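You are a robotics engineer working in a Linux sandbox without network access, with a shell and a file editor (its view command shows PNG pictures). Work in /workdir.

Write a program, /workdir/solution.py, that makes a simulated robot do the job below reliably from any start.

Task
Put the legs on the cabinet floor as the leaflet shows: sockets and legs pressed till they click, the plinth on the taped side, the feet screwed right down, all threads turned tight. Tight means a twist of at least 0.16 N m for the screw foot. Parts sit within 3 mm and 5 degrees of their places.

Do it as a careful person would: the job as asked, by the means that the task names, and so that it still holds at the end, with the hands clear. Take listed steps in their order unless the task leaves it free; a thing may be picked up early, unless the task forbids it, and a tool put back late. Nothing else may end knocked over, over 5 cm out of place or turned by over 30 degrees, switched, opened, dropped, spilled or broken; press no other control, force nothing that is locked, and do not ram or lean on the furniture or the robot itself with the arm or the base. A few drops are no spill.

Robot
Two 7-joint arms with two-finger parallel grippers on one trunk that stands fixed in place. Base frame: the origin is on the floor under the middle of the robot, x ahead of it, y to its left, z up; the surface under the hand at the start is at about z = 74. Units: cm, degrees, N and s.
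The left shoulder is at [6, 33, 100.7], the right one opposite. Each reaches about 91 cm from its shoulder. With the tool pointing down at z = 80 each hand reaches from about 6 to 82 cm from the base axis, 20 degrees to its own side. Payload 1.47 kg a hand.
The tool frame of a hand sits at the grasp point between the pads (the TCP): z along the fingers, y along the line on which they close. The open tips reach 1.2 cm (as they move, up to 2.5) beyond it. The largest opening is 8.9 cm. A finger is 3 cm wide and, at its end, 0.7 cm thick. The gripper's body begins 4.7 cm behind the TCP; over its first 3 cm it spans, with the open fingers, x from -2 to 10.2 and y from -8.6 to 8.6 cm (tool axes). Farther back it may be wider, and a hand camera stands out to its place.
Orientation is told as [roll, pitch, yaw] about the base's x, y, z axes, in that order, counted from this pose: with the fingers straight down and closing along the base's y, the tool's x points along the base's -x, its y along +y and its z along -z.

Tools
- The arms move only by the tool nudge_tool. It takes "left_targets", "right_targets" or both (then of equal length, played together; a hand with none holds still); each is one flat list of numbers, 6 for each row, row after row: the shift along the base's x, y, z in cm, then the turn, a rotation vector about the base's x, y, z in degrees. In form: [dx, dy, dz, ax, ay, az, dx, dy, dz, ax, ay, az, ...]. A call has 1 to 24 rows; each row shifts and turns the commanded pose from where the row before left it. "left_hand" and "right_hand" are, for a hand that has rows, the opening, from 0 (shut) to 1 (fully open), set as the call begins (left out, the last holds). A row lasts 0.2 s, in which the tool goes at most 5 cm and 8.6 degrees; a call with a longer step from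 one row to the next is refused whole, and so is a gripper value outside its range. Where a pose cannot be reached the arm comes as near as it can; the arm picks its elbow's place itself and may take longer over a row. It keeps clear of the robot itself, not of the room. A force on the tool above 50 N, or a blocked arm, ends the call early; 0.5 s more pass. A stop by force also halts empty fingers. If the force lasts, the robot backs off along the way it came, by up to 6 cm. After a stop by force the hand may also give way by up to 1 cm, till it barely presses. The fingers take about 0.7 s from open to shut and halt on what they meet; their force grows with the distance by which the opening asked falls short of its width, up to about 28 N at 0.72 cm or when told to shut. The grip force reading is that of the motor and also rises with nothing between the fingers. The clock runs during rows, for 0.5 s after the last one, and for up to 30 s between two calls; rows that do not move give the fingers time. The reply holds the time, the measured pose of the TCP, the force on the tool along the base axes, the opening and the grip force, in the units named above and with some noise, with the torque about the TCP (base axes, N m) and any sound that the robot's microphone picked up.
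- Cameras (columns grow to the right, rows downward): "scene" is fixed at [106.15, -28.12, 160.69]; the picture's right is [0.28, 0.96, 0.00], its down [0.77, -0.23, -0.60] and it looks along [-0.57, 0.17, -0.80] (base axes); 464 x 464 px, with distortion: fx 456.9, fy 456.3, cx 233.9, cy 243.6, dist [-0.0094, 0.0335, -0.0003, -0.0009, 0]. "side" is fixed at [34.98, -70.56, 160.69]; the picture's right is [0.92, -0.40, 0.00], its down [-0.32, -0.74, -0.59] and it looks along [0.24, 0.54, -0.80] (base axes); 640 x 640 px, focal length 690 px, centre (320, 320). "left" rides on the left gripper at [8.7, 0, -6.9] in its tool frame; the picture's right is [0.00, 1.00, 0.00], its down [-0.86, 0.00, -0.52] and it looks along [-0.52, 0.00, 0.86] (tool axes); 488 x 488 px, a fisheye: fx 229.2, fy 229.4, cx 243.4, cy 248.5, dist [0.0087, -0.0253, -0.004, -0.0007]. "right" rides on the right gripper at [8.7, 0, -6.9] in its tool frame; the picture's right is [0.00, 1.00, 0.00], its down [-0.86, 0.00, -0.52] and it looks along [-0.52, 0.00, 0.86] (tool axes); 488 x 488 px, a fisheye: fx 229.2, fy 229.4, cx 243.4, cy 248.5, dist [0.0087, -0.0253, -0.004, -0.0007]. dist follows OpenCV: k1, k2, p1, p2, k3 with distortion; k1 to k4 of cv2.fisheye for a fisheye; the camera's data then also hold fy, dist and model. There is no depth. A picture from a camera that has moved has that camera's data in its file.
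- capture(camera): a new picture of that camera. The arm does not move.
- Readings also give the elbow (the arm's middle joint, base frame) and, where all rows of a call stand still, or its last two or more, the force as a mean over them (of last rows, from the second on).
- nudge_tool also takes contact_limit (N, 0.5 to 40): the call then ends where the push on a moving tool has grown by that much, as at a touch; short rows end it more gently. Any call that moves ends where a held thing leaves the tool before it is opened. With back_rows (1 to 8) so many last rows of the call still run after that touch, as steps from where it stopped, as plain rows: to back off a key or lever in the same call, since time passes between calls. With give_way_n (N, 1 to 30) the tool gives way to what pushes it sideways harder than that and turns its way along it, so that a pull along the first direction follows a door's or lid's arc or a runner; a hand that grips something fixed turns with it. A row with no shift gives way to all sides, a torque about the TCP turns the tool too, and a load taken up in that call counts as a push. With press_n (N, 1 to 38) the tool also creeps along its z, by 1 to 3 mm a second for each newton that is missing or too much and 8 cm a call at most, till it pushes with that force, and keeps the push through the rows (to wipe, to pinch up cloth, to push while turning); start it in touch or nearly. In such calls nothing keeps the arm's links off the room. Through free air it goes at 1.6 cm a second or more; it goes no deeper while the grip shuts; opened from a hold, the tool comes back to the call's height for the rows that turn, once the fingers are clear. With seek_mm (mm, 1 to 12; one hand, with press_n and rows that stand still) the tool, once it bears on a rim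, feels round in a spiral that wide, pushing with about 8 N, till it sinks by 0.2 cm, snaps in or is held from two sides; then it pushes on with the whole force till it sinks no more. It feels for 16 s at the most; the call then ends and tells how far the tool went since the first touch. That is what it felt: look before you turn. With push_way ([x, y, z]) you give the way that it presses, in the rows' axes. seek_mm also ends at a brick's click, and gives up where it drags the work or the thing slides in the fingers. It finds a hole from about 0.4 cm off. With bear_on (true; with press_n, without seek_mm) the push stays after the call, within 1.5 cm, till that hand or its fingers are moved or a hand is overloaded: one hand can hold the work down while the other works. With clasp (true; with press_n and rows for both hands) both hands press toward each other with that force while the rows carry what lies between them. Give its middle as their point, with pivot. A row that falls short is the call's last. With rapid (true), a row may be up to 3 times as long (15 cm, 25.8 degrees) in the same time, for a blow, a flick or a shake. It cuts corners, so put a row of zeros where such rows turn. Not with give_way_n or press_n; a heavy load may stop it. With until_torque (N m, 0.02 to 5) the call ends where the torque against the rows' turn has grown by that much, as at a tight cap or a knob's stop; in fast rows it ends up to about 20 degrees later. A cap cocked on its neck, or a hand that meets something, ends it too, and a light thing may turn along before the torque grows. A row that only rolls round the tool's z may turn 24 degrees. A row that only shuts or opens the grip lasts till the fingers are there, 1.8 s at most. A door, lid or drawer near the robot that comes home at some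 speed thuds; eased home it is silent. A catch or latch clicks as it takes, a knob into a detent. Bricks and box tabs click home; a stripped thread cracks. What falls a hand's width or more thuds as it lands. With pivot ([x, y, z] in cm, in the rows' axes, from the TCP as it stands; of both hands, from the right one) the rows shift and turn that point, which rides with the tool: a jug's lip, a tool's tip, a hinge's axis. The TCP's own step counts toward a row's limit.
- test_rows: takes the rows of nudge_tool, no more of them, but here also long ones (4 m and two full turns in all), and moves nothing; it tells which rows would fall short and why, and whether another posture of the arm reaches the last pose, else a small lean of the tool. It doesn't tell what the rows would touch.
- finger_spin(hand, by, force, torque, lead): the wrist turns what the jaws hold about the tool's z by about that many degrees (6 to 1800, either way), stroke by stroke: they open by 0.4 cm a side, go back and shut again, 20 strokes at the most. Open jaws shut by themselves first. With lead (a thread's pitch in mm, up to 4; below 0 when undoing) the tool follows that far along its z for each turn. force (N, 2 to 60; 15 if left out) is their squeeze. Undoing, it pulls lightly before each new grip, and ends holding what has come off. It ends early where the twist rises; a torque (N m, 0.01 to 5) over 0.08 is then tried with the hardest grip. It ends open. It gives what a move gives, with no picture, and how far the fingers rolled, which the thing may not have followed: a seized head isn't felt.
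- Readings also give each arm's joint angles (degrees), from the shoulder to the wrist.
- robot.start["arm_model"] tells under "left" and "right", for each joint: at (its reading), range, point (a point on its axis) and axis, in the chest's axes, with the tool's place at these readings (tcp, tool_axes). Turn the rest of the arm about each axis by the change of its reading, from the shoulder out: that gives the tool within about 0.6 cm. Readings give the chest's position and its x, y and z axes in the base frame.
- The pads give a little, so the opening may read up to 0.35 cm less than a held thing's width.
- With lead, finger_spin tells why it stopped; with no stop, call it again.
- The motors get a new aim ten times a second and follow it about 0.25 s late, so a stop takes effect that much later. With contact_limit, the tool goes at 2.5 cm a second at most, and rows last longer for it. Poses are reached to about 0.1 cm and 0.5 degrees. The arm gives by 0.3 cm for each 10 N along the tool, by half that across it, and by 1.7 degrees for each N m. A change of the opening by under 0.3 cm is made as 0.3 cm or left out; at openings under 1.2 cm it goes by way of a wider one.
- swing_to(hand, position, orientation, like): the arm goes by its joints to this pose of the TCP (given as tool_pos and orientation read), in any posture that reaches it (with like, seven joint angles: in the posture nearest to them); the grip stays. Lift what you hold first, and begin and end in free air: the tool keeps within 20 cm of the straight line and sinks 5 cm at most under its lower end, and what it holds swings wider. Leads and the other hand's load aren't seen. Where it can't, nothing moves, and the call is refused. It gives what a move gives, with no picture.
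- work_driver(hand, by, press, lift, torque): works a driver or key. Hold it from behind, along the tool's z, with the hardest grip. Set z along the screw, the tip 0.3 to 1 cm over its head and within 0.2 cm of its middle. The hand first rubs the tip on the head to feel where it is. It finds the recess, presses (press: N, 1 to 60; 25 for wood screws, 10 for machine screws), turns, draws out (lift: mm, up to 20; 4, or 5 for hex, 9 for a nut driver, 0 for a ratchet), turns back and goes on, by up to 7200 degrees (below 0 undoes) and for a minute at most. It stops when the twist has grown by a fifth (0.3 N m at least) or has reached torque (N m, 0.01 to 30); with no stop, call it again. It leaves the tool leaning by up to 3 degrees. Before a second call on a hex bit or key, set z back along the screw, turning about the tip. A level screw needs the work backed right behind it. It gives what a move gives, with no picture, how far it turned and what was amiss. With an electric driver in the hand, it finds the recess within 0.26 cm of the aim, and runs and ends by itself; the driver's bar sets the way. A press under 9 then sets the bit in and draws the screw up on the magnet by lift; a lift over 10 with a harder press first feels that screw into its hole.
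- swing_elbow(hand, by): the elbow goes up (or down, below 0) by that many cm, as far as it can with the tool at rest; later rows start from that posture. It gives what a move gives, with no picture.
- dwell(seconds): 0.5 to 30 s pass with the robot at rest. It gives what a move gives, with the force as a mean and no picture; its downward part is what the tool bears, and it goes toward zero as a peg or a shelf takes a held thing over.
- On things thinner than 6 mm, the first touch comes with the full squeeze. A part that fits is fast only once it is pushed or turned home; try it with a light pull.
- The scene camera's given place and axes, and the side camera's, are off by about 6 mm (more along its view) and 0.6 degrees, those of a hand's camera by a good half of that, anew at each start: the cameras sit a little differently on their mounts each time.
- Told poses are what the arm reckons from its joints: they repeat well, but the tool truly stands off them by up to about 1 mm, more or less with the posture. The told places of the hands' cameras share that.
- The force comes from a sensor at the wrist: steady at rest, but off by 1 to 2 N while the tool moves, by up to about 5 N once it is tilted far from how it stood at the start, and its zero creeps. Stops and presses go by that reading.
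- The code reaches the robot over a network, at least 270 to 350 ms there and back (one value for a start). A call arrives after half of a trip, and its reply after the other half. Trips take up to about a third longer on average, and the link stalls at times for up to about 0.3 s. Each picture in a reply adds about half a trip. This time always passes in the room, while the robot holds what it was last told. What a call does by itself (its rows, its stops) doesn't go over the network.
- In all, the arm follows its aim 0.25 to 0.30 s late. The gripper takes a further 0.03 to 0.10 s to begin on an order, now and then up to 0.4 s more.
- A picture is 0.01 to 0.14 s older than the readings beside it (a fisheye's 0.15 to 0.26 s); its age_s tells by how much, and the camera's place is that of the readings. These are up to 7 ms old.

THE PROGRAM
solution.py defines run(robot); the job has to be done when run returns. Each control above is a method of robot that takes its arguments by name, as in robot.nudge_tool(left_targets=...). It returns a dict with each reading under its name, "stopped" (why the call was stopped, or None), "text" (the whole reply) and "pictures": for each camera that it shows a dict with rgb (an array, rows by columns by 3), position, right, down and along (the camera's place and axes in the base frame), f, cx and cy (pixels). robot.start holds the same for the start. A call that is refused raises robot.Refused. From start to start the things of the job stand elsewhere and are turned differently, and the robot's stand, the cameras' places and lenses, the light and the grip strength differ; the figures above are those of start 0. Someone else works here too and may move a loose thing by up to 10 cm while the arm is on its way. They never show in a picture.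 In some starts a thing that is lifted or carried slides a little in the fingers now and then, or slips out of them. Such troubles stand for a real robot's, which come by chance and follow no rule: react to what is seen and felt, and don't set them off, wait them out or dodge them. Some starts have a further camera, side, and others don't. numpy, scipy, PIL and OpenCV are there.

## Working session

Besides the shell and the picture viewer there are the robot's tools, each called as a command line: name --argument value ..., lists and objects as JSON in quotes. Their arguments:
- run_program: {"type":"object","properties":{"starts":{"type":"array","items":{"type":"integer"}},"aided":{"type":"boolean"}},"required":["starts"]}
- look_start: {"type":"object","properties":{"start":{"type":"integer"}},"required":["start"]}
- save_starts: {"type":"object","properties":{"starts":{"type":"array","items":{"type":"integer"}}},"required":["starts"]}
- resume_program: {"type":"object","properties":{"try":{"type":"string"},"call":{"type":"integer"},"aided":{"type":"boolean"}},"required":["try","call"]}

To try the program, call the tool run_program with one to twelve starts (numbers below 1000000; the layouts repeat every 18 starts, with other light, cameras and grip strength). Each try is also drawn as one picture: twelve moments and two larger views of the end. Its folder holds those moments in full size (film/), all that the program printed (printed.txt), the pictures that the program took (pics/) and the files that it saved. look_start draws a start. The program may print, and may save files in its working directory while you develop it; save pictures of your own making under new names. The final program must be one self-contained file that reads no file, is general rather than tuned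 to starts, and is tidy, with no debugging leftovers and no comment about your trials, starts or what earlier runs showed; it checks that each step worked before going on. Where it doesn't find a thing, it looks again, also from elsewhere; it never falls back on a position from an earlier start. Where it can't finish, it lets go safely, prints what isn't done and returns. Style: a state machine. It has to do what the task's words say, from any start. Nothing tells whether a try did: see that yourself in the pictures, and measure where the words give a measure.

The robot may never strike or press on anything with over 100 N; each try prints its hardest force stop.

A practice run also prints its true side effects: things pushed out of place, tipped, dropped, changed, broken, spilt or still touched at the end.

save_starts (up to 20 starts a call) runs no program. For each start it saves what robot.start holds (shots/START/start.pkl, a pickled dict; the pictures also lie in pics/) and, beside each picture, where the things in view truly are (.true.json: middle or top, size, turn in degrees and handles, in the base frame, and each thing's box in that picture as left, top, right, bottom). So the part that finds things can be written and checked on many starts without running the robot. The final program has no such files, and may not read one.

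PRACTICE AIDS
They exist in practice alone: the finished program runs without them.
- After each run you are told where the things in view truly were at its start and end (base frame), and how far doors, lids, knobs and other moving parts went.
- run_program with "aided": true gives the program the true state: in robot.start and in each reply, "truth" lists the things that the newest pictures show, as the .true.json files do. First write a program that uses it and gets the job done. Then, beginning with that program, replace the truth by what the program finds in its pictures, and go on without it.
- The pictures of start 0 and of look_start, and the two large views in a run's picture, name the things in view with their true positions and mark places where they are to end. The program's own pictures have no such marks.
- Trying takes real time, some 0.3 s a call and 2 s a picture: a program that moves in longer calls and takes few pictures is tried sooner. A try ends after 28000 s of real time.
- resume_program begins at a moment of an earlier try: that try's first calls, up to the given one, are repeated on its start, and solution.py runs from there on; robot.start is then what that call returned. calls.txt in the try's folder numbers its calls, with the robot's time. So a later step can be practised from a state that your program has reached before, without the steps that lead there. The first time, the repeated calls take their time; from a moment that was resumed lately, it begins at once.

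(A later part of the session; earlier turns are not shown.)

View /workdir/dev/v/m_scene0.png

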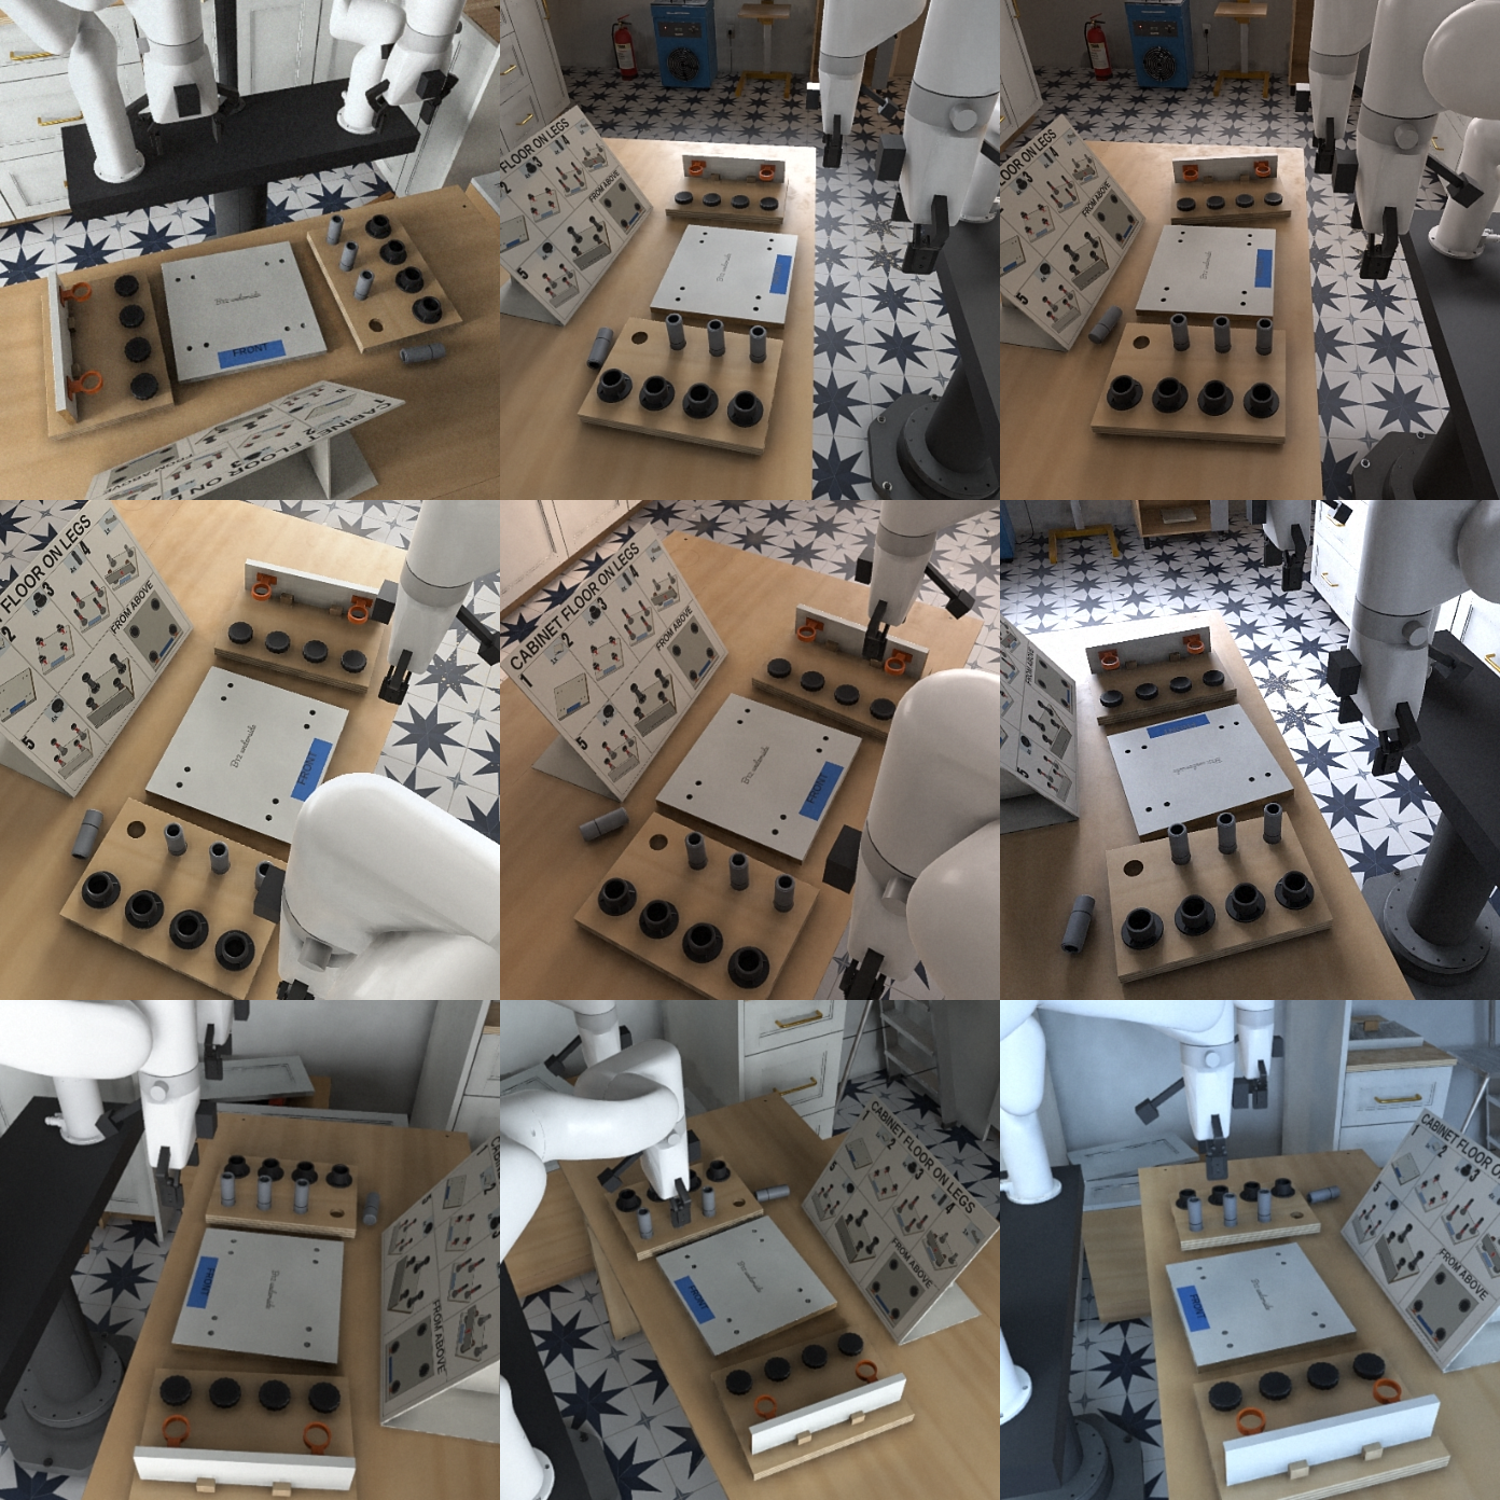

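View /workdir/dev/v/m_scene1.png

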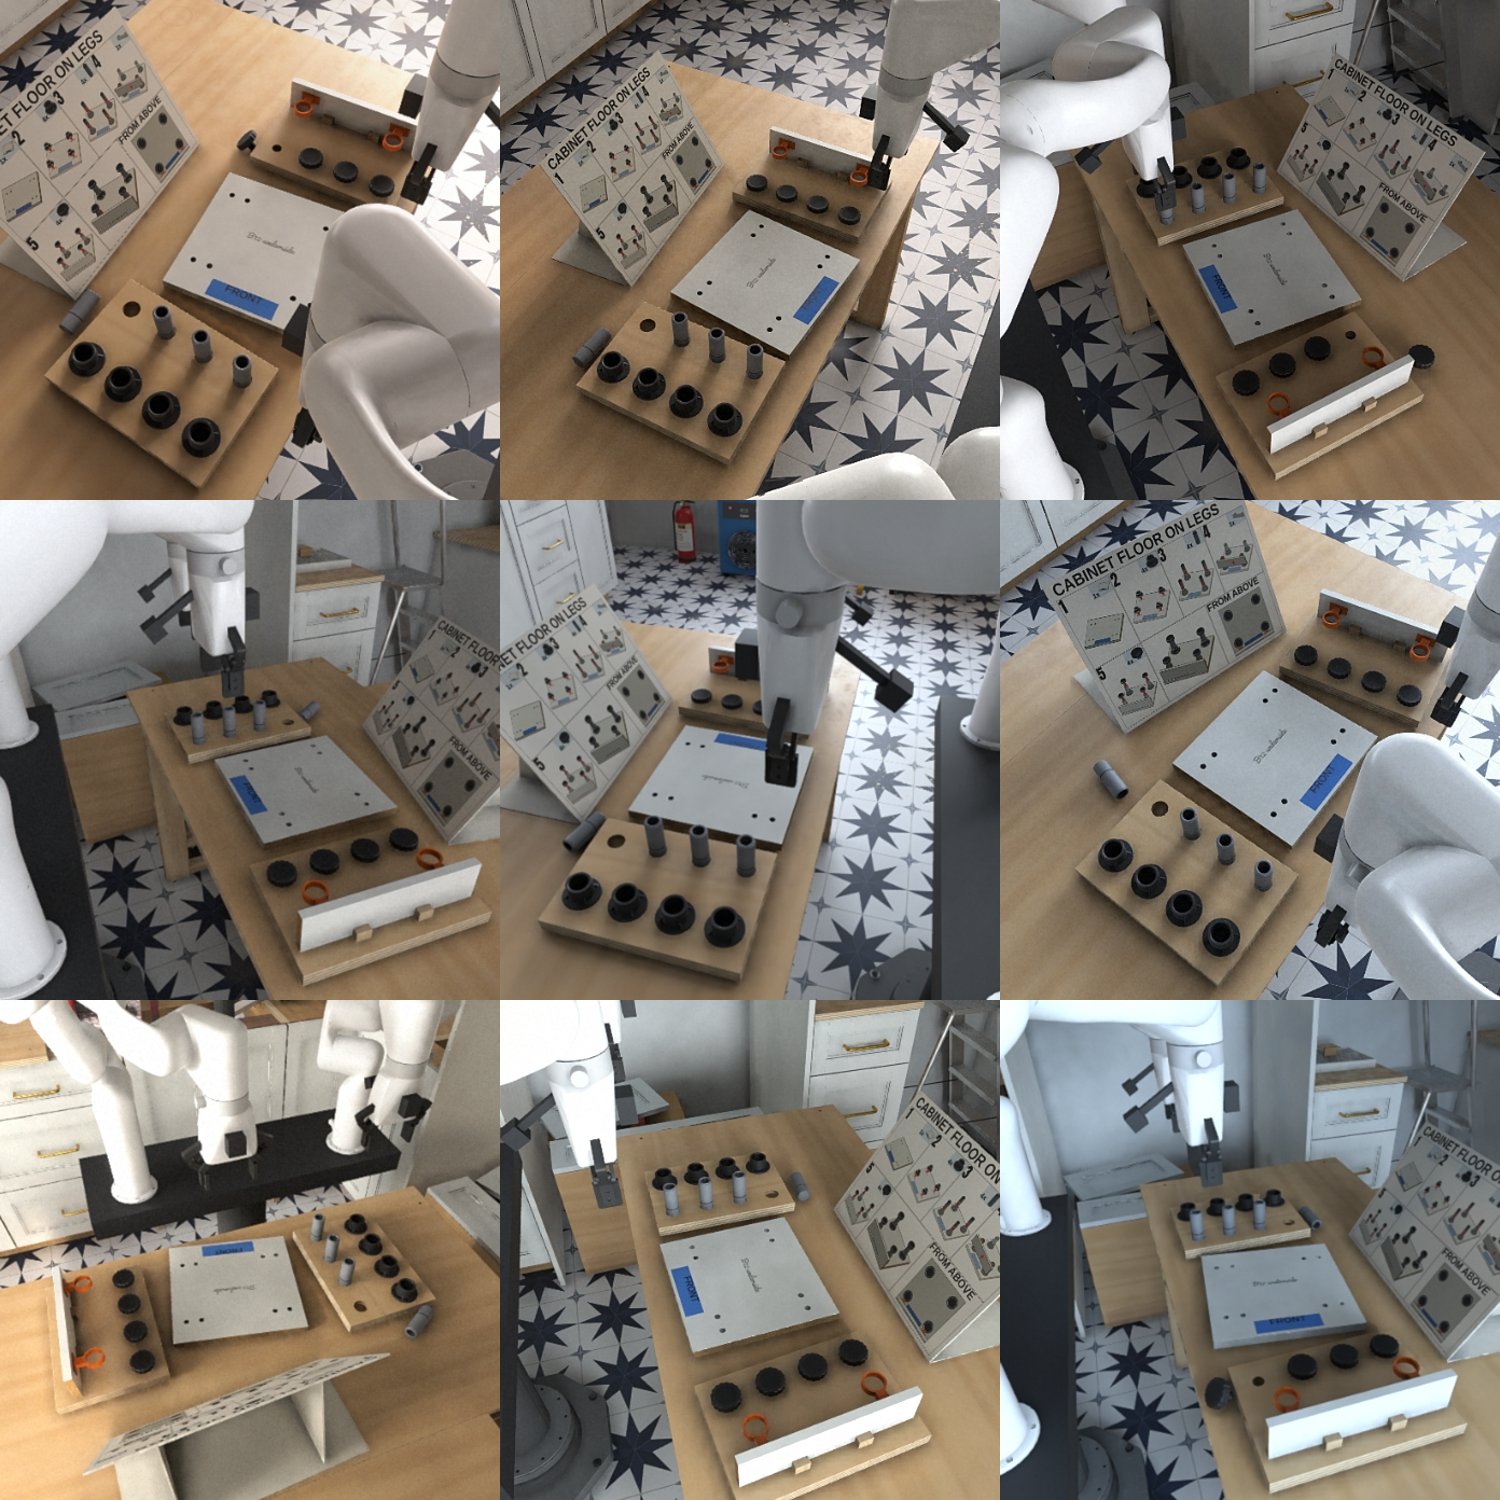

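```bash
cd /workdir; grep -e "screw foot" -e "===" dev/truth.txt | awk '/===/{print;next} {if ($NF=="{}" && $(NF-1)!="0") print}' | grep -B1 "screw foot"; grep -A18 "start 9 " dev/truth.txt | grep foot; grep -A18 "start 11 " dev/truth.txt | grep foot;  grep -A18 "start 17 " dev/truth.txt | grep foot; python3 -c "
import pickle
for s in range(18):
    d=pickle.load(open(f'shots/{s}/start.pkl','rb'))
    print(s,d['left_tool_pos'],d['left_orientation'],d['right_tool_pos'],d['right_orientation'],d['left_joint angles'],d['right_joint angles'],d['chest position'])
    for c,p in d['pictures'].items(): print('     ',c,p['rgb'].shape,p['position'],p['along'],p['f'],p['cx'],p['cy'],p.get('model'),p.get('dist'))
"
```

```text
=== start 9 ['left', 'right', 'scene', 'side']
   screw foot [80.9, -30.0, 75.6] [4.8, 4.8, 3.2] -158.0 50 {}
--
=== start 17 ['left', 'right', 'scene', 'side']
   screw foot [39.4, -36.4, 75.6] [4.8, 4.8, 3.2] 23.0 50 {}
   foot board [64.3, -37.7, 76.1] [21.0, 30.0, 4.2] -88.0 0 {}
   screw foot [53.0, -31.9, 76.3] [4.8, 4.8, 3.2] -88.0 0 {}
   screw foot [60.4, -31.6, 76.3] [4.8, 4.8, 3.2] -88.0 0 {}
   screw foot [67.8, -31.3, 76.3] [4.8, 4.8, 3.2] -88.0 0 {}
   screw foot [80.9, -30.0, 75.6] [4.8, 4.8, 3.2] -158.0 50 {}
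   screw foot [43.2, -30.4, 76.3] [4.8, 4.8, 3.2] -88.0 0 {}
   screw foot [50.6, -30.1, 76.3] [4.8, 4.8, 3.2] -88.0 0 {}
   screw foot [58.0, -29.9, 76.3] [4.8, 4.8, 3.2] -88.0 0 {}
   screw foot [74.1, -39.7, 75.6] [4.8, 4.8, 3.2] 7.0 0 {}
   foot board [56.5, -42.5, 76.1] [21.0, 30.0, 4.2] -90.0 0 {}
   screw foot [39.4, -36.4, 75.6] [4.8, 4.8, 3.2] 23.0 50 {}
   screw foot [52.8, -36.3, 76.3] [4.8, 4.8, 3.2] -90.0 0 {}
   screw foot [60.2, -36.3, 76.3] [4.8, 4.8, 3.2] -90.0 0 {}
   screw foot [67.6, -36.3, 76.3] [4.8, 4.8, 3.2] -90.0 0 {}
0 [41.87, 19.63, 103.19] [-0.1, 0.0, -0.1] [41.83, -19.85, 107.9] [0.0, -0.1, 0.0] [38.6, -19.4, -15.7, 125.0, -5.2, 73.7, -154.8] [80.8, -30.5, -46.0, 116.6, -21.5, 85.9, -139.4] [-0.0, 0.01, 100.69]
      scene (464, 464, 3) [106.15 -28.12 160.69] [-0.5719  0.1677 -0.803 ] 456.9 233.9 243.6 radial [-0.0094  0.0335 -0.0003 -0.0009  0.    ]
      right (488, 488, 3) [ 33.1  -19.79 114.77] [ 0.5173 -0.0015 -0.8558] 229.2 243.4 248.5 fisheye [ 0.0087 -0.0253 -0.004  -0.0007]
      left (488, 488, 3) [ 33.17  19.65 110.12] [ 0.5165 -0.0042 -0.8563] 229.2 243.4 248.5 fisheye [ 0.0087 -0.0253 -0.004  -0.0007]
      side (640, 640, 3) [ 34.98 -70.56 160.69] [ 0.2394  0.5442 -0.8041] 689.7 320.0 320.0 None None
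1 [37.46, 27.15, 109.05] [-0.1, 0.0, 0.0] [45.1, -10.22, 100.8] [-0.1, 0.1, 0.1] [58.2, -38.7, -32.3, 124.0, -19.4, 90.0, -148.1] [25.7, -4.5, 4.3, 115.2, 0.3, 69.5, -150.1] [0.0, -0.0, 100.7]
      scene (464, 464, 3) [ 51.4   69.89 140.95] [ 0.0899 -0.7414 -0.665 ] 418.2 233.9 243.6 radial [-0.0094  0.0335 -0.0003 -0.0009  0.    ]
      right (488, 488, 3) [ 36.4  -10.25 107.71] [ 0.5174 -0.0013 -0.8557] 229.2 243.4 248.5 fisheye [ 0.0087 -0.0253 -0.004  -0.0007]
      left (488, 488, 3) [ 28.77  27.11 115.97] [ 0.5189 -0.0012 -0.8548] 229.2 243.4 248.5 fisheye [ 0.0087 -0.0253 -0.004  -0.0007]
      side (640, 640, 3) [120.99 -45.4  140.09] [-0.6585  0.4728 -0.5856] 610.9 320.0 320.0 None None
2 [37.93, 9.97, 106.29] [0.1, 0.0, 0.1] [41.45, -20.53, 102.59] [0.0, 0.0, 0.0] [50.7, -17.0, -12.7, 118.1, -3.8, 78.6, -140.6] [79.5, -32.7, -48.1, 125.9, -24.2, 78.4, -138.5] [-0.0, 0.01, 100.71]
      scene (464, 464, 3) [ 49.86  53.76 141.64] [ 0.0408 -0.7484 -0.662 ] 421.5 233.9 243.6 radial [-0.0094  0.0335 -0.0003 -0.0009  0.    ]
      right (488, 488, 3) [ 32.91 -20.58 109.31] [ 5.164e-01  5.000e-04 -8.564e-01] 229.2 243.4 248.5 fisheye [ 0.0087 -0.0253 -0.004  -0.0007]
      left (488, 488, 3) [ 29.3    9.9  113.24] [ 0.5165  0.0028 -0.8563] 229.2 243.4 248.5 fisheye [ 0.0087 -0.0253 -0.004  -0.0007]
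      side (640, 640, 3) [ 31.84 -90.54 141.66] [ 0.234   0.745  -0.6246] 702.0 320.0 320.0 None None
3 [40.88, 21.68, 108.57] [-0.1, -0.1, -0.2] [42.7, -17.95, 102.73] [0.1, -0.2, 0.1] [36.9, -22.6, -15.1, 118.8, -5.7, 82.9, -156.6] [81.8, -26.8, -49.5, 122.7, -20.7, 76.2, -139.5] [0.01, 0.01, 100.7]
      scene (464, 464, 3) [ 41.63  35.16 164.31] [ 0.1964 -0.4488 -0.8718] 549.7 233.9 243.6 radial [-0.0094  0.0335 -0.0003 -0.0009  0.    ]
      right (488, 488, 3) [ 34.   -17.89 109.58] [ 0.5218  0.0034 -0.8531] 229.2 243.4 248.5 fisheye [ 0.0087 -0.0253 -0.004  -0.0007]
      left (488, 488, 3) [ 32.15  21.77 115.49] [ 0.5201 -0.0027 -0.8541] 229.2 243.4 248.5 fisheye [ 0.0087 -0.0253 -0.004  -0.0007]
      side (640, 640, 3) [ 99.64 -39.73 164.34] [-0.4794  0.291  -0.828 ] 637.7 320.0 320.0 None None
4 [40.97, 21.45, 109.03] [0.0, 0.0, -0.1] [57.06, -27.7, 100.18] [0.0, 0.0, 0.0] [53.1, -24.5, -27.2, 117.5, -11.0, 84.7, -151.0] [-62.9, 34.5, 87.2, 100.5, -35.0, 79.7, -149.2] [0.0, -0.0, 100.71]
      scene (464, 464, 3) [ 41.89  43.65 156.51] [ 0.2867 -0.533  -0.796 ] 543.0 233.9 243.6 radial [-0.0094  0.0335 -0.0003 -0.0009  0.    ]
      right (488, 488, 3) [ 48.35 -27.72 107.06] [ 5.155e-01  4.000e-04 -8.569e-01] 229.2 243.4 248.5 fisheye [ 0.0087 -0.0253 -0.004  -0.0007]
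      left (488, 488, 3) [ 32.32  21.43 115.96] [ 5.159e-01  3.000e-04 -8.567e-01] 229.2 243.4 248.5 fisheye [ 0.0087 -0.0253 -0.004  -0.0007]
      side (640, 640, 3) [147.29 -56.95 168.23] [-0.6809  0.3533 -0.6415] 850.1 320.0 320.0 None None
5 [43.02, 17.07, 102.7] [0.1, 0.1, 0.0] [41.49, -20.37, 107.38] [0.1, 0.0, 0.1] [39.4, -15.0, -14.3, 122.1, -3.9, 72.6, -153.3] [80.1, -32.0, -45.7, 118.2, -22.3, 85.6, -139.2] [-0.01, -0.01, 100.71]
      scene (464, 464, 3) [ 69.7   59.7  144.26] [-0.2003 -0.7034 -0.682 ] 492.7 233.9 243.6 radial [-0.0094  0.0335 -0.0003 -0.0009  0.    ]
      right (488, 488, 3) [ 32.79 -20.36 114.26] [ 0.5171  0.0035 -0.8559] 229.2 243.4 248.5 fisheye [ 0.0087 -0.0253 -0.004  -0.0007]
      left (488, 488, 3) [ 34.31  17.09 109.66] [ 0.5163  0.0029 -0.8564] 229.2 243.4 248.5 fisheye [ 0.0087 -0.0253 -0.004  -0.0007]
      side (640, 640, 3) [ 14.72 -77.38 144.3 ] [ 0.4958  0.6113 -0.6169] 754.2 320.0 320.0 None None
6 [42.81, 17.61, 102.48] [0.0, 0.0, 0.0] [43.44, -15.85, 101.08] [0.0, 0.0, 0.0] [39.1, -15.8, -14.6, 123.2, -4.1, 72.2, -153.6] [83.1, -21.3, -51.2, 122.3, -17.3, 72.1, -140.7] [0.0, 0.01, 100.69]
      scene (464, 464, 3) [ 63.34 -78.71 151.21] [-0.103   0.689  -0.7174] 525.7 233.9 243.6 radial [-0.0094  0.0335 -0.0003 -0.0009  0.    ]
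      right (488, 488, 3) [ 34.77 -15.81 107.95] [ 5.174e-01 -3.000e-04 -8.558e-01] 229.2 243.4 248.5 fisheye [ 0.0087 -0.0253 -0.004  -0.0007]
      left (488, 488, 3) [ 34.1   17.6  109.42] [ 5.173e-01 -6.000e-04 -8.558e-01] 229.2 243.4 248.5 fisheye [ 0.0087 -0.0253 -0.004  -0.0007]
      side (640, 640, 3) [  -5.77 -100.24  162.29] [ 0.4884  0.6266 -0.6073] 879.2 320.0 320.0 None None
7 [46.03, 21.37, 104.6] [-0.1, -0.1, -0.1] [44.6, -12.41, 103.69] [0.0, 0.0, 0.0] [71.0, -19.1, -47.3, 116.5, -14.3, 77.1, -151.5] [42.7, -8.4, -13.6, 114.3, -2.0, 73.9, -150.2] [-0.01, -0.0, 100.69]
      scene (464, 464, 3) [ 18.14 -92.69 180.83] [ 0.3028  0.5865 -0.7512] 633.0 233.9 243.6 radial [-0.0094  0.0335 -0.0003 -0.0009  0.    ]
      right (488, 488, 3) [ 35.96 -12.42 110.57] [ 5.165e-01  8.000e-04 -8.562e-01] 229.2 243.4 248.5 fisheye [ 0.0087 -0.0253 -0.004  -0.0007]
      left (488, 488, 3) [ 37.39  21.42 111.53] [ 0.5177 -0.001  -0.8555] 229.2 243.4 248.5 fisheye [ 0.0087 -0.0253 -0.004  -0.0007]
      side (640, 640, 3) [127.03 -45.23 183.06] [-0.5987  0.2591 -0.7579] 848.4 320.0 320.0 None None
8 [58.14, 21.22, 98.04] [0.0, 0.0, 0.0] [43.38, -16.07, 101.57] [0.0, 0.0, 0.0] [-22.7, 15.1, 39.9, 99.7, -10.3, 68.9, -160.0] [83.0, -21.9, -50.9, 121.9, -17.6, 73.1, -140.5] [0.0, -0.01, 100.69]
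      scene (464, 464, 3) [ 32.55 -96.81 138.87] [ 0.1621  0.7997 -0.5781] 521.1 233.9 243.6 radial [-0.0094  0.0335 -0.0003 -0.0009  0.    ]
      right (488, 488, 3) [ 34.68 -16.02 108.45] [ 5.157e-01  6.000e-04 -8.567e-01] 229.2 243.4 248.5 fisheye [ 0.0087 -0.0253 -0.004  -0.0007]
      left (488, 488, 3) [ 49.42  21.21 104.97] [ 0.5154  0.0013 -0.857 ] 229.2 243.4 248.5 fisheye [ 0.0087 -0.0253 -0.004  -0.0007]
      side (640, 640, 3) [ -32.03 -139.68  176.35] [ 0.4852  0.6866 -0.5414] 879.2 320.0 320.0 None None
9 [42.11, 19.1, 103.07] [0.0, -0.2, 0.0] [44.28, -13.44, 105.16] [0.0, 0.0, 0.0] [68.8, -24.5, -40.0, 124.2, -16.1, 75.4, -144.5] [60.1, -11.3, -30.0, 113.4, -5.8, 76.5, -148.0] [-0.01, 0.02, 100.71]
      scene (464, 464, 3) [ 38.47  41.62 161.36] [ 0.272  -0.4641 -0.843 ] 534.9 233.9 243.6 radial [-0.0094  0.0335 -0.0003 -0.0009  0.    ]
      right (488, 488, 3) [ 35.57 -13.45 112.03] [ 5.174e-01 -3.000e-04 -8.558e-01] 229.2 243.4 248.5 fisheye [ 0.0087 -0.0253 -0.004  -0.0007]
      left (488, 488, 3) [ 33.35  19.1  109.98] [ 0.5202 -0.0012 -0.8541] 229.2 243.4 248.5 fisheye [ 0.0087 -0.0253 -0.004  -0.0007]
      side (640, 640, 3) [ 32.67 -79.55 136.81] [ 0.2874  0.7615 -0.5809] 683.7 320.0 320.0 None None
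10 [45.16, 66.61, 106.37] [0.0, 0.0, 0.0] [40.21, -22.87, 107.94] [0.0, 0.0, 0.0] [-25.3, 7.6, -16.7, 92.2, 2.2, 80.5, 137.8] [77.5, -37.0, -43.5, 120.2, -24.5, 88.6, -139.1] [0.0, 0.0, 100.7]
      scene (464, 464, 3) [ 21.47  63.44 176.74] [ 0.3102 -0.6029 -0.7351] 633.0 233.9 243.6 radial [-0.0094  0.0335 -0.0003 -0.0009  0.    ]
      right (488, 488, 3) [ 31.54 -22.96 114.81] [ 0.5171  0.     -0.8559] 229.2 243.4 248.5 fisheye [ 0.0087 -0.0253 -0.004  -0.0007]
      left (488, 488, 3) [ 36.5   66.57 113.31] [ 5.166e-01 -1.000e-04 -8.562e-01] 229.2 243.4 248.5 fisheye [ 0.0087 -0.0253 -0.004  -0.0007]
      side (640, 640, 3) [ 30.23 -81.62 148.49] [ 0.2761  0.6621 -0.6967] 608.2 320.0 320.0 None None
11 [42.21, 19.02, 104.33] [0.0, 0.0, 0.1] [38.17, -8.84, 108.35] [0.1, -0.1, 0.0] [64.5, -22.7, -36.3, 122.0, -13.6, 77.0, -146.5] [46.1, -15.0, -7.9, 113.2, -2.1, 81.5, -141.2] [-0.0, -0.01, 100.71]
      scene (464, 464, 3) [ 14.76 -86.62 178.45] [ 0.3082  0.5985 -0.7395] 633.0 233.9 243.6 radial [-0.0094  0.0335 -0.0003 -0.0009  0.    ]
      right (488, 488, 3) [ 29.53  -8.87 115.21] [ 5.190e-01  5.000e-04 -8.547e-01] 229.2 243.4 248.5 fisheye [ 0.0087 -0.0253 -0.004  -0.0007]
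      left (488, 488, 3) [ 33.6   19.02 111.27] [ 5.178e-01  2.000e-04 -8.556e-01] 229.2 243.4 248.5 fisheye [ 0.0087 -0.0253 -0.004  -0.0007]
      side (640, 640, 3) [ 99.25   9.1  163.98] [-0.4752 -0.1844 -0.8604] 661.2 320.0 320.0 None None
12 [49.24, 20.5, 98.48] [0.0, 0.0, -0.1] [41.99, -19.4, 104.52] [0.0, 0.0, 0.0] [31.0, -4.4, -14.5, 118.8, -1.2, 65.5, -162.9] [81.7, -30.7, -48.3, 121.6, -22.7, 80.7, -138.4] [0.01, -0.01, 100.71]
      scene (464, 464, 3) [ 19.53 -84.18 135.06] [ 0.3255  0.7579 -0.5653] 463.9 233.9 243.6 radial [-0.0094  0.0335 -0.0003 -0.0009  0.    ]
      right (488, 488, 3) [ 33.31 -19.34 111.38] [ 0.5169 -0.0016 -0.856 ] 229.2 243.4 248.5 fisheye [ 0.0087 -0.0253 -0.004  -0.0007]
      left (488, 488, 3) [ 40.54  20.56 105.42] [ 0.5171 -0.0013 -0.856 ] 229.2 243.4 248.5 fisheye [ 0.0087 -0.0253 -0.004  -0.0007]
      side (640, 640, 3) [ 81.    48.58 147.62] [-0.3247 -0.5813 -0.7461] 625.5 320.0 320.0 None None
13 [38.83, 25.16, 107.13] [0.0, 0.0, 0.0] [44.6, -12.36, 98.15] [0.0, 0.0, 0.0] [34.8, -28.9, -16.3, 125.7, -7.9, 82.3, -158.5] [36.6, -6.6, -8.1, 121.7, -1.0, 64.8, -151.0] [0.01, 0.02, 100.7]
      scene (464, 464, 3) [ 30.96  68.54 140.38] [ 0.2088 -0.7418 -0.6372] 478.2 233.9 243.6 radial [-0.0094  0.0335 -0.0003 -0.0009  0.    ]
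      right (488, 488, 3) [ 35.93 -12.31 105.01] [ 5.167e-01 -5.000e-04 -8.562e-01] 229.2 243.4 248.5 fisheye [ 0.0087 -0.0253 -0.004  -0.0007]
      left (488, 488, 3) [ 30.13  25.22 114.07] [ 5.163e-01 -6.000e-04 -8.564e-01] 229.2 243.4 248.5 fisheye [ 0.0087 -0.0253 -0.004  -0.0007]
      side (640, 640, 3) [-17.24  85.53 212.23] [ 0.4298 -0.4947 -0.7553] 879.2 320.0 320.0 None None
14 [41.35, 20.8, 101.61] [0.0, 0.0, -0.1] [44.62, -12.27, 102.07] [0.0, -0.1, 0.1] [37.8, -21.0, -16.2, 128.8, -6.1, 71.5, -155.5] [42.4, -7.9, -13.3, 116.5, -2.0, 71.2, -150.2] [-0.01, -0.0, 100.69]
      scene (464, 464, 3) [ 39.53  42.95 162.99] [ 0.3019 -0.4216 -0.8551] 514.9 233.9 243.6 radial [-0.0094  0.0335 -0.0003 -0.0009  0.    ]
      right (488, 488, 3) [ 35.97 -12.26 108.94] [ 5.169e-01 -2.000e-04 -8.560e-01] 229.2 243.4 248.5 fisheye [ 0.0087 -0.0253 -0.004  -0.0007]
      left (488, 488, 3) [ 32.7   20.85 108.55] [ 5.165e-01 -7.000e-04 -8.562e-01] 229.2 243.4 248.5 fisheye [ 0.0087 -0.0253 -0.004  -0.0007]
      side (640, 640, 3) [110.18  17.65 162.99] [-0.4555 -0.1867 -0.8704] 657.2 320.0 320.0 None None
15 [42.22, 19.01, 101.13] [0.0, 0.0, 0.1] [43.27, -16.39, 101.32] [0.0, 0.0, 0.0] [38.4, -17.8, -15.3, 127.0, -4.9, 70.2, -154.5] [82.8, -22.6, -51.0, 122.6, -18.2, 72.9, -140.3] [0.02, -0.01, 100.69]
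      scene (464, 464, 3) [111.53 -36.54 157.56] [-0.6309  0.2261 -0.7422] 431.5 233.9 243.6 radial [-0.0094  0.0335 -0.0003 -0.0009  0.    ]
      right (488, 488, 3) [ 34.57 -16.44 108.21] [ 5.168e-01 -2.000e-04 -8.561e-01] 229.2 243.4 248.5 fisheye [ 0.0087 -0.0253 -0.004  -0.0007]
      left (488, 488, 3) [ 33.56  18.92 108.07] [ 0.5163  0.0011 -0.8565] 229.2 243.4 248.5 fisheye [ 0.0087 -0.0253 -0.004  -0.0007]
      side (640, 640, 3) [  20.11 -106.69  181.81] [ 0.2466  0.6404 -0.7274] 879.2 320.0 320.0 None None
16 [44.17, 13.8, 105.85] [0.0, 0.0, 0.0] [39.6, -23.98, 106.84] [0.0, 0.1, -0.1] [50.3, -10.9, -21.3, 112.7, -4.1, 77.5, -149.8] [76.1, -39.5, -43.2, 123.2, -25.8, 88.1, -138.8] [0.01, 0.0, 100.7]
      scene (464, 464, 3) [ 41.91 -86.73 150.01] [ 0.1928  0.6762 -0.711 ] 495.2 233.9 243.6 radial [-0.0094  0.0335 -0.0003 -0.0009  0.    ]
      right (488, 488, 3) [ 30.89 -23.96 113.74] [ 0.5163 -0.0018 -0.8564] 229.2 243.4 248.5 fisheye [ 0.0087 -0.0253 -0.004  -0.0007]
      left (488, 488, 3) [ 35.48  13.72 112.8 ] [ 0.5175 -0.0009 -0.8557] 229.2 243.4 248.5 fisheye [ 0.0087 -0.0253 -0.004  -0.0007]
      side (640, 640, 3) [111.49 -57.62 150.01] [-0.5867  0.3952 -0.7068] 617.9 320.0 320.0 None None
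17 [45.56, 25.53, 98.47] [0.0, 0.0, 0.0] [43.16, -16.67, 105.04] [-0.1, -0.1, 0.1] [79.3, -29.2, -59.0, 126.8, -26.2, 71.3, -147.1] [84.9, -24.8, -50.4, 117.4, -19.3, 79.5, -139.2] [0.01, -0.0, 100.7]
      scene (464, 464, 3) [ 30.39 -84.57 135.52] [ 0.2406  0.7775 -0.581 ] 449.0 233.9 243.6 radial [-0.0094  0.0335 -0.0003 -0.0009  0.    ]
      right (488, 488, 3) [ 34.42 -16.63 111.91] [ 0.5194 -0.0009 -0.8545] 229.2 243.4 248.5 fisheye [ 0.0087 -0.0253 -0.004  -0.0007]
      left (488, 488, 3) [ 36.82  25.53 105.4 ] [ 0.517   0.0009 -0.856 ] 229.2 243.4 248.5 fisheye [ 0.0087 -0.0253 -0.004  -0.0007]
      side (640, 640, 3) [ 96.9   14.95 159.97] [-0.4728 -0.2517 -0.8444] 567.0 320.0 320.0 None None
```

look_start --start 9

```text
clock: 0.0
left_tool_pos: [42.11, 19.1, 103.07]
left_orientation: [0.0, -0.2, 0.0]
left_force: [0.0, 0.0, 0.0]
left_torque: [0.0, 0.0, 0.0]
left_width: 8.88
left_grasp_force: 0.0
left_joint angles: [68.8, -24.5, -40.0, 124.2, -16.1, 75.4, -144.5]
left_elbow: [6.1, 42.09, 129.02]
right_tool_pos: [44.28, -13.44, 105.16]
right_orientation: [0.0, 0.0, 0.0]
right_force: [0.0, 0.0, 0.0]
right_torque: [0.0, 0.0, 0.0]
right_width: 8.88
right_grasp_force: 0.0
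right_joint angles: [60.1, -11.3, -30.0, 113.4, -5.8, 76.5, -148.0]
right_elbow: [7.6, -35.4, 130.29]
chest position: [-0.01, 0.02, 100.71]
chest axes: [[1.0, 0.0, 0.0], [0.0, 1.0, 0.0], [0.0, 0.0, 1.0]]
pictures: runs/002_start9/pics/000_scene.png, runs/002_start9/pics/000_right.png, runs/002_start9/pics/000_left.png, runs/002_start9/pics/000_side.png
```

```bash
cd /workdir; python3 -c "
from PIL import Image
import json
W=Image.new('RGB',(1600,1200))
k=0
for s,c in [(9,[80.9,-30.0,75.6]),(11,[74.1,-39.7,75.6]),(17,[39.4,-36.4,75.6])]:
  for j,cam in enumerate(['scene','side','right','left']):
    for t in json.load(open(f'shots/{s}/pics/000_{cam}.true.json'))['things']:
        if t['centre']==c:
            b=t['box']; cx=(b[0]+b[2])//2; cy=(b[1]+b[3])//2
            W.paste(Image.open(f'shots/{s}/pics/000_{cam}.png').crop((cx-40,cy-40,cx+40,cy+40)).resize((400,400),Image.BICUBIC).point(lambda v:255*(v/255)**0.6),(j*400,k*400))
            print(s,cam,t)
  k+=1
W.save('dev/v/a.png')
"
```

```text
9 scene {'name': 'screw foot', 'centre': [80.9, -30.0, 75.6], 'size': [4.8, 4.8, 3.2], 'yaw': -158.0, 'tilt': 50, 'foot_top_z': [72.4, 78.8], 'box': [219, 120, 239, 140]}
9 side {'name': 'screw foot', 'centre': [80.9, -30.0, 75.6], 'size': [4.8, 4.8, 3.2], 'yaw': -158.0, 'tilt': 50, 'foot_top_z': [72.4, 78.8], 'box': [522, 401, 557, 434]}
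9 right {'name': 'screw foot', 'centre': [80.9, -30.0, 75.6], 'size': [4.8, 4.8, 3.2], 'yaw': -158.0, 'tilt': 50, 'foot_top_z': [72.4, 78.8], 'box': [169, 325, 188, 337]}
9 left {'name': 'screw foot', 'centre': [80.9, -30.0, 75.6], 'size': [4.8, 4.8, 3.2], 'yaw': -158.0, 'tilt': 50, 'foot_top_z': [72.4, 78.8], 'box': [71, 322, 88, 335]}
11 scene {'name': 'screw foot', 'centre': [74.1, -39.7, 75.6], 'size': [4.8, 4.8, 3.2], 'yaw': 7.0, 'tilt': 0, 'foot_top_z': [74.0, 77.2], 'box': [379, 320, 404, 343]}
11 side {'name': 'screw foot', 'centre': [74.1, -39.7, 75.6], 'size': [4.8, 4.8, 3.2], 'yaw': 7.0, 'tilt': 0, 'foot_top_z': [74.0, 77.2], 'box': [52, 371, 88, 404]}
11 right {'name': 'screw foot', 'centre': [74.1, -39.7, 75.6], 'size': [4.8, 4.8, 3.2], 'yaw': 7.0, 'tilt': 0, 'foot_top_z': [74.0, 77.2], 'box': [122, 307, 131, 319]}
11 left {'name': 'screw foot', 'centre': [74.1, -39.7, 75.6], 'size': [4.8, 4.8, 3.2], 'yaw': 7.0, 'tilt': 0, 'foot_top_z': [74.0, 77.2], 'box': [46, 293, 60, 308]}
17 scene {'name': 'screw foot', 'centre': [39.4, -36.4, 75.6], 'size': [4.8, 4.8, 3.2], 'yaw': 23.0, 'tilt': 50, 'foot_top_z': [72.4, 78.8], 'box': [190, 350, 215, 380]}
17 side {'name': 'screw foot', 'centre': [39.4, -36.4, 75.6], 'size': [4.8, 4.8, 3.2], 'yaw': 23.0, 'tilt': 50, 'foot_top_z': [72.4, 78.8], 'box': [217, 216, 242, 235]}
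17 right {'name': 'screw foot', 'centre': [39.4, -36.4, 75.6], 'size': [4.8, 4.8, 3.2], 'yaw': 23.0, 'tilt': 50, 'foot_top_z': [72.4, 78.8], 'box': [113, 146, 143, 175]}Traceback (most recent call last):
  File "<string>", line 10, in <module>
    b=t['box']; cx=(b[0]+b[2])//2; cy=(b[1]+b[3])//2
      ~^^^^^^^
KeyError: 'box'
```

View /workdir/dev/v/a.png

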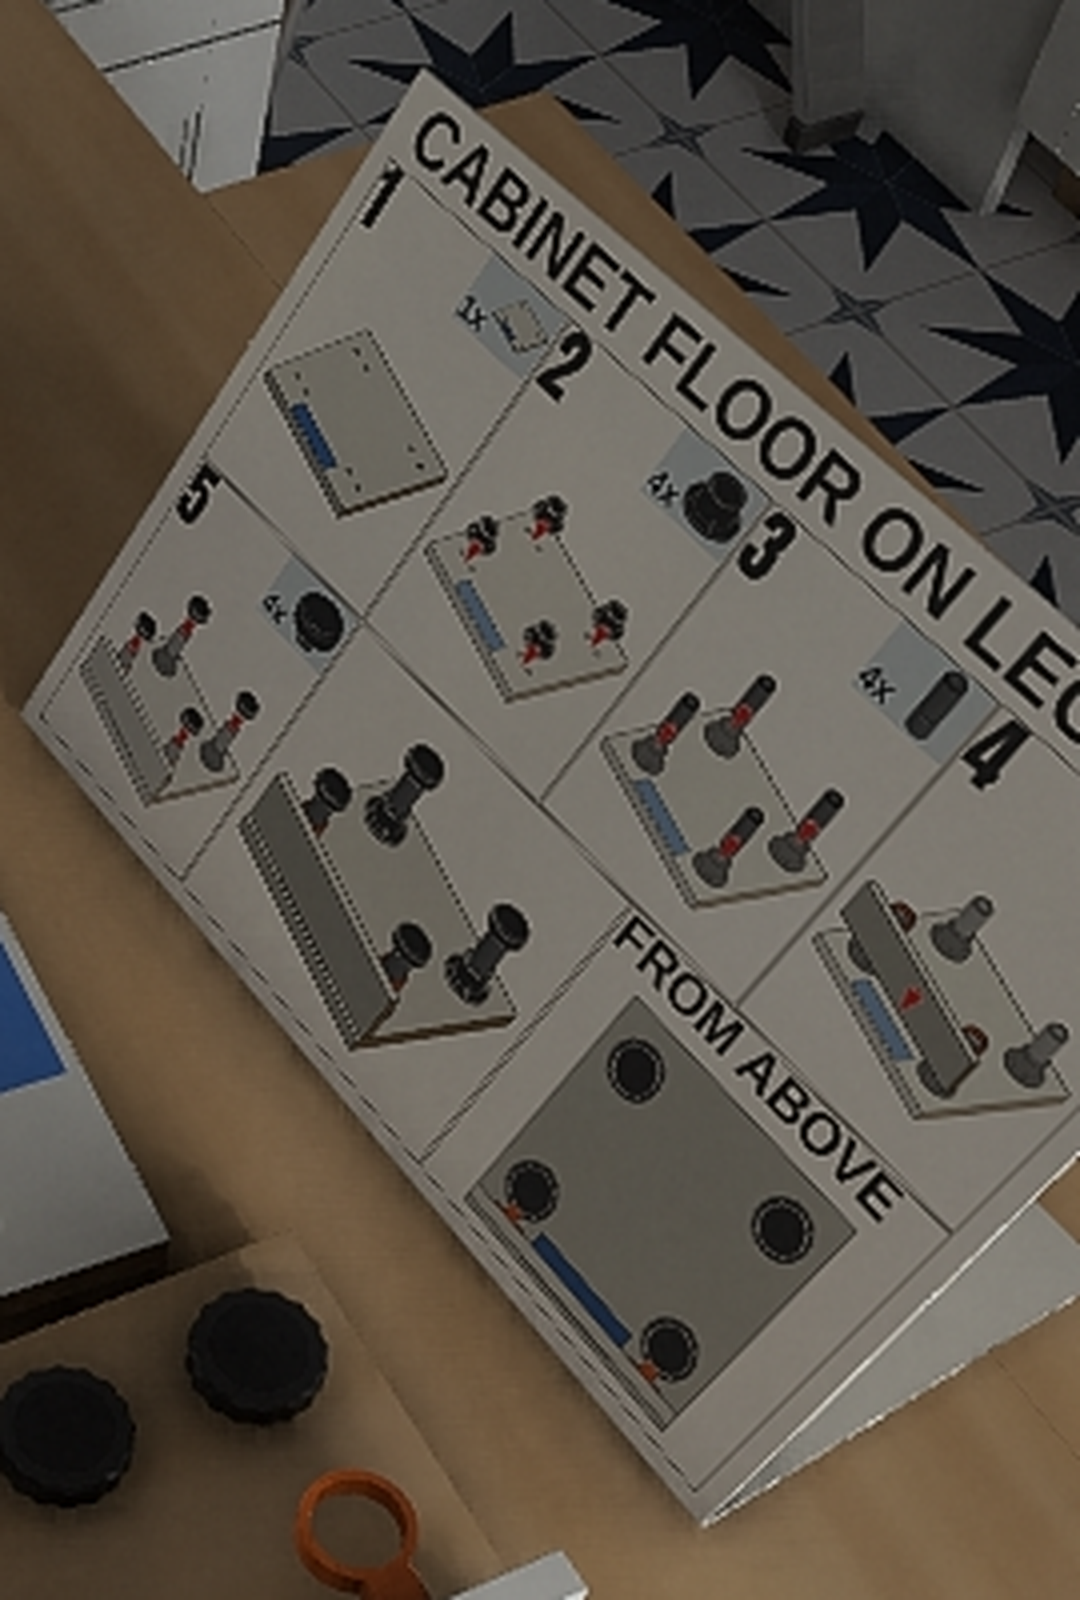

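View /workdir/runs/002_start9/pics/000_side.png

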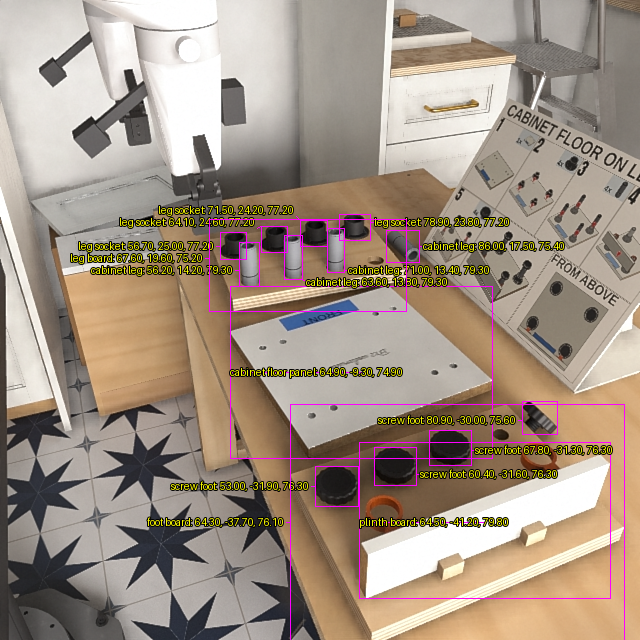

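```bash
cd /workdir; python3 -c "
from PIL import Image
import json
W=Image.new('RGB',(1200,1200))
k=0
for s,c in [(9,[80.9,-30.0,75.6]),(11,[74.1,-39.7,75.6]),(17,[39.4,-36.4,75.6])]:
  for j,cam in enumerate(['scene','side','right']):
    for t in json.load(open(f'shots/{s}/pics/000_{cam}.true.json'))['things']:
        if t['centre']==c and 'box' in t:
            b=t['box']; cx=(b[0]+b[2])//2; cy=(b[1]+b[3])//2
            W.paste(Image.open(f'shots/{s}/pics/000_{cam}.png').crop((cx-40,cy-40,cx+40,cy+40)).resize((400,400),Image.BICUBIC).point(lambda v:255*(v/255)**0.6),(j*400,k*400))
  k+=1
W.save('dev/v/a.png')
"
```

```text
(no output)
```

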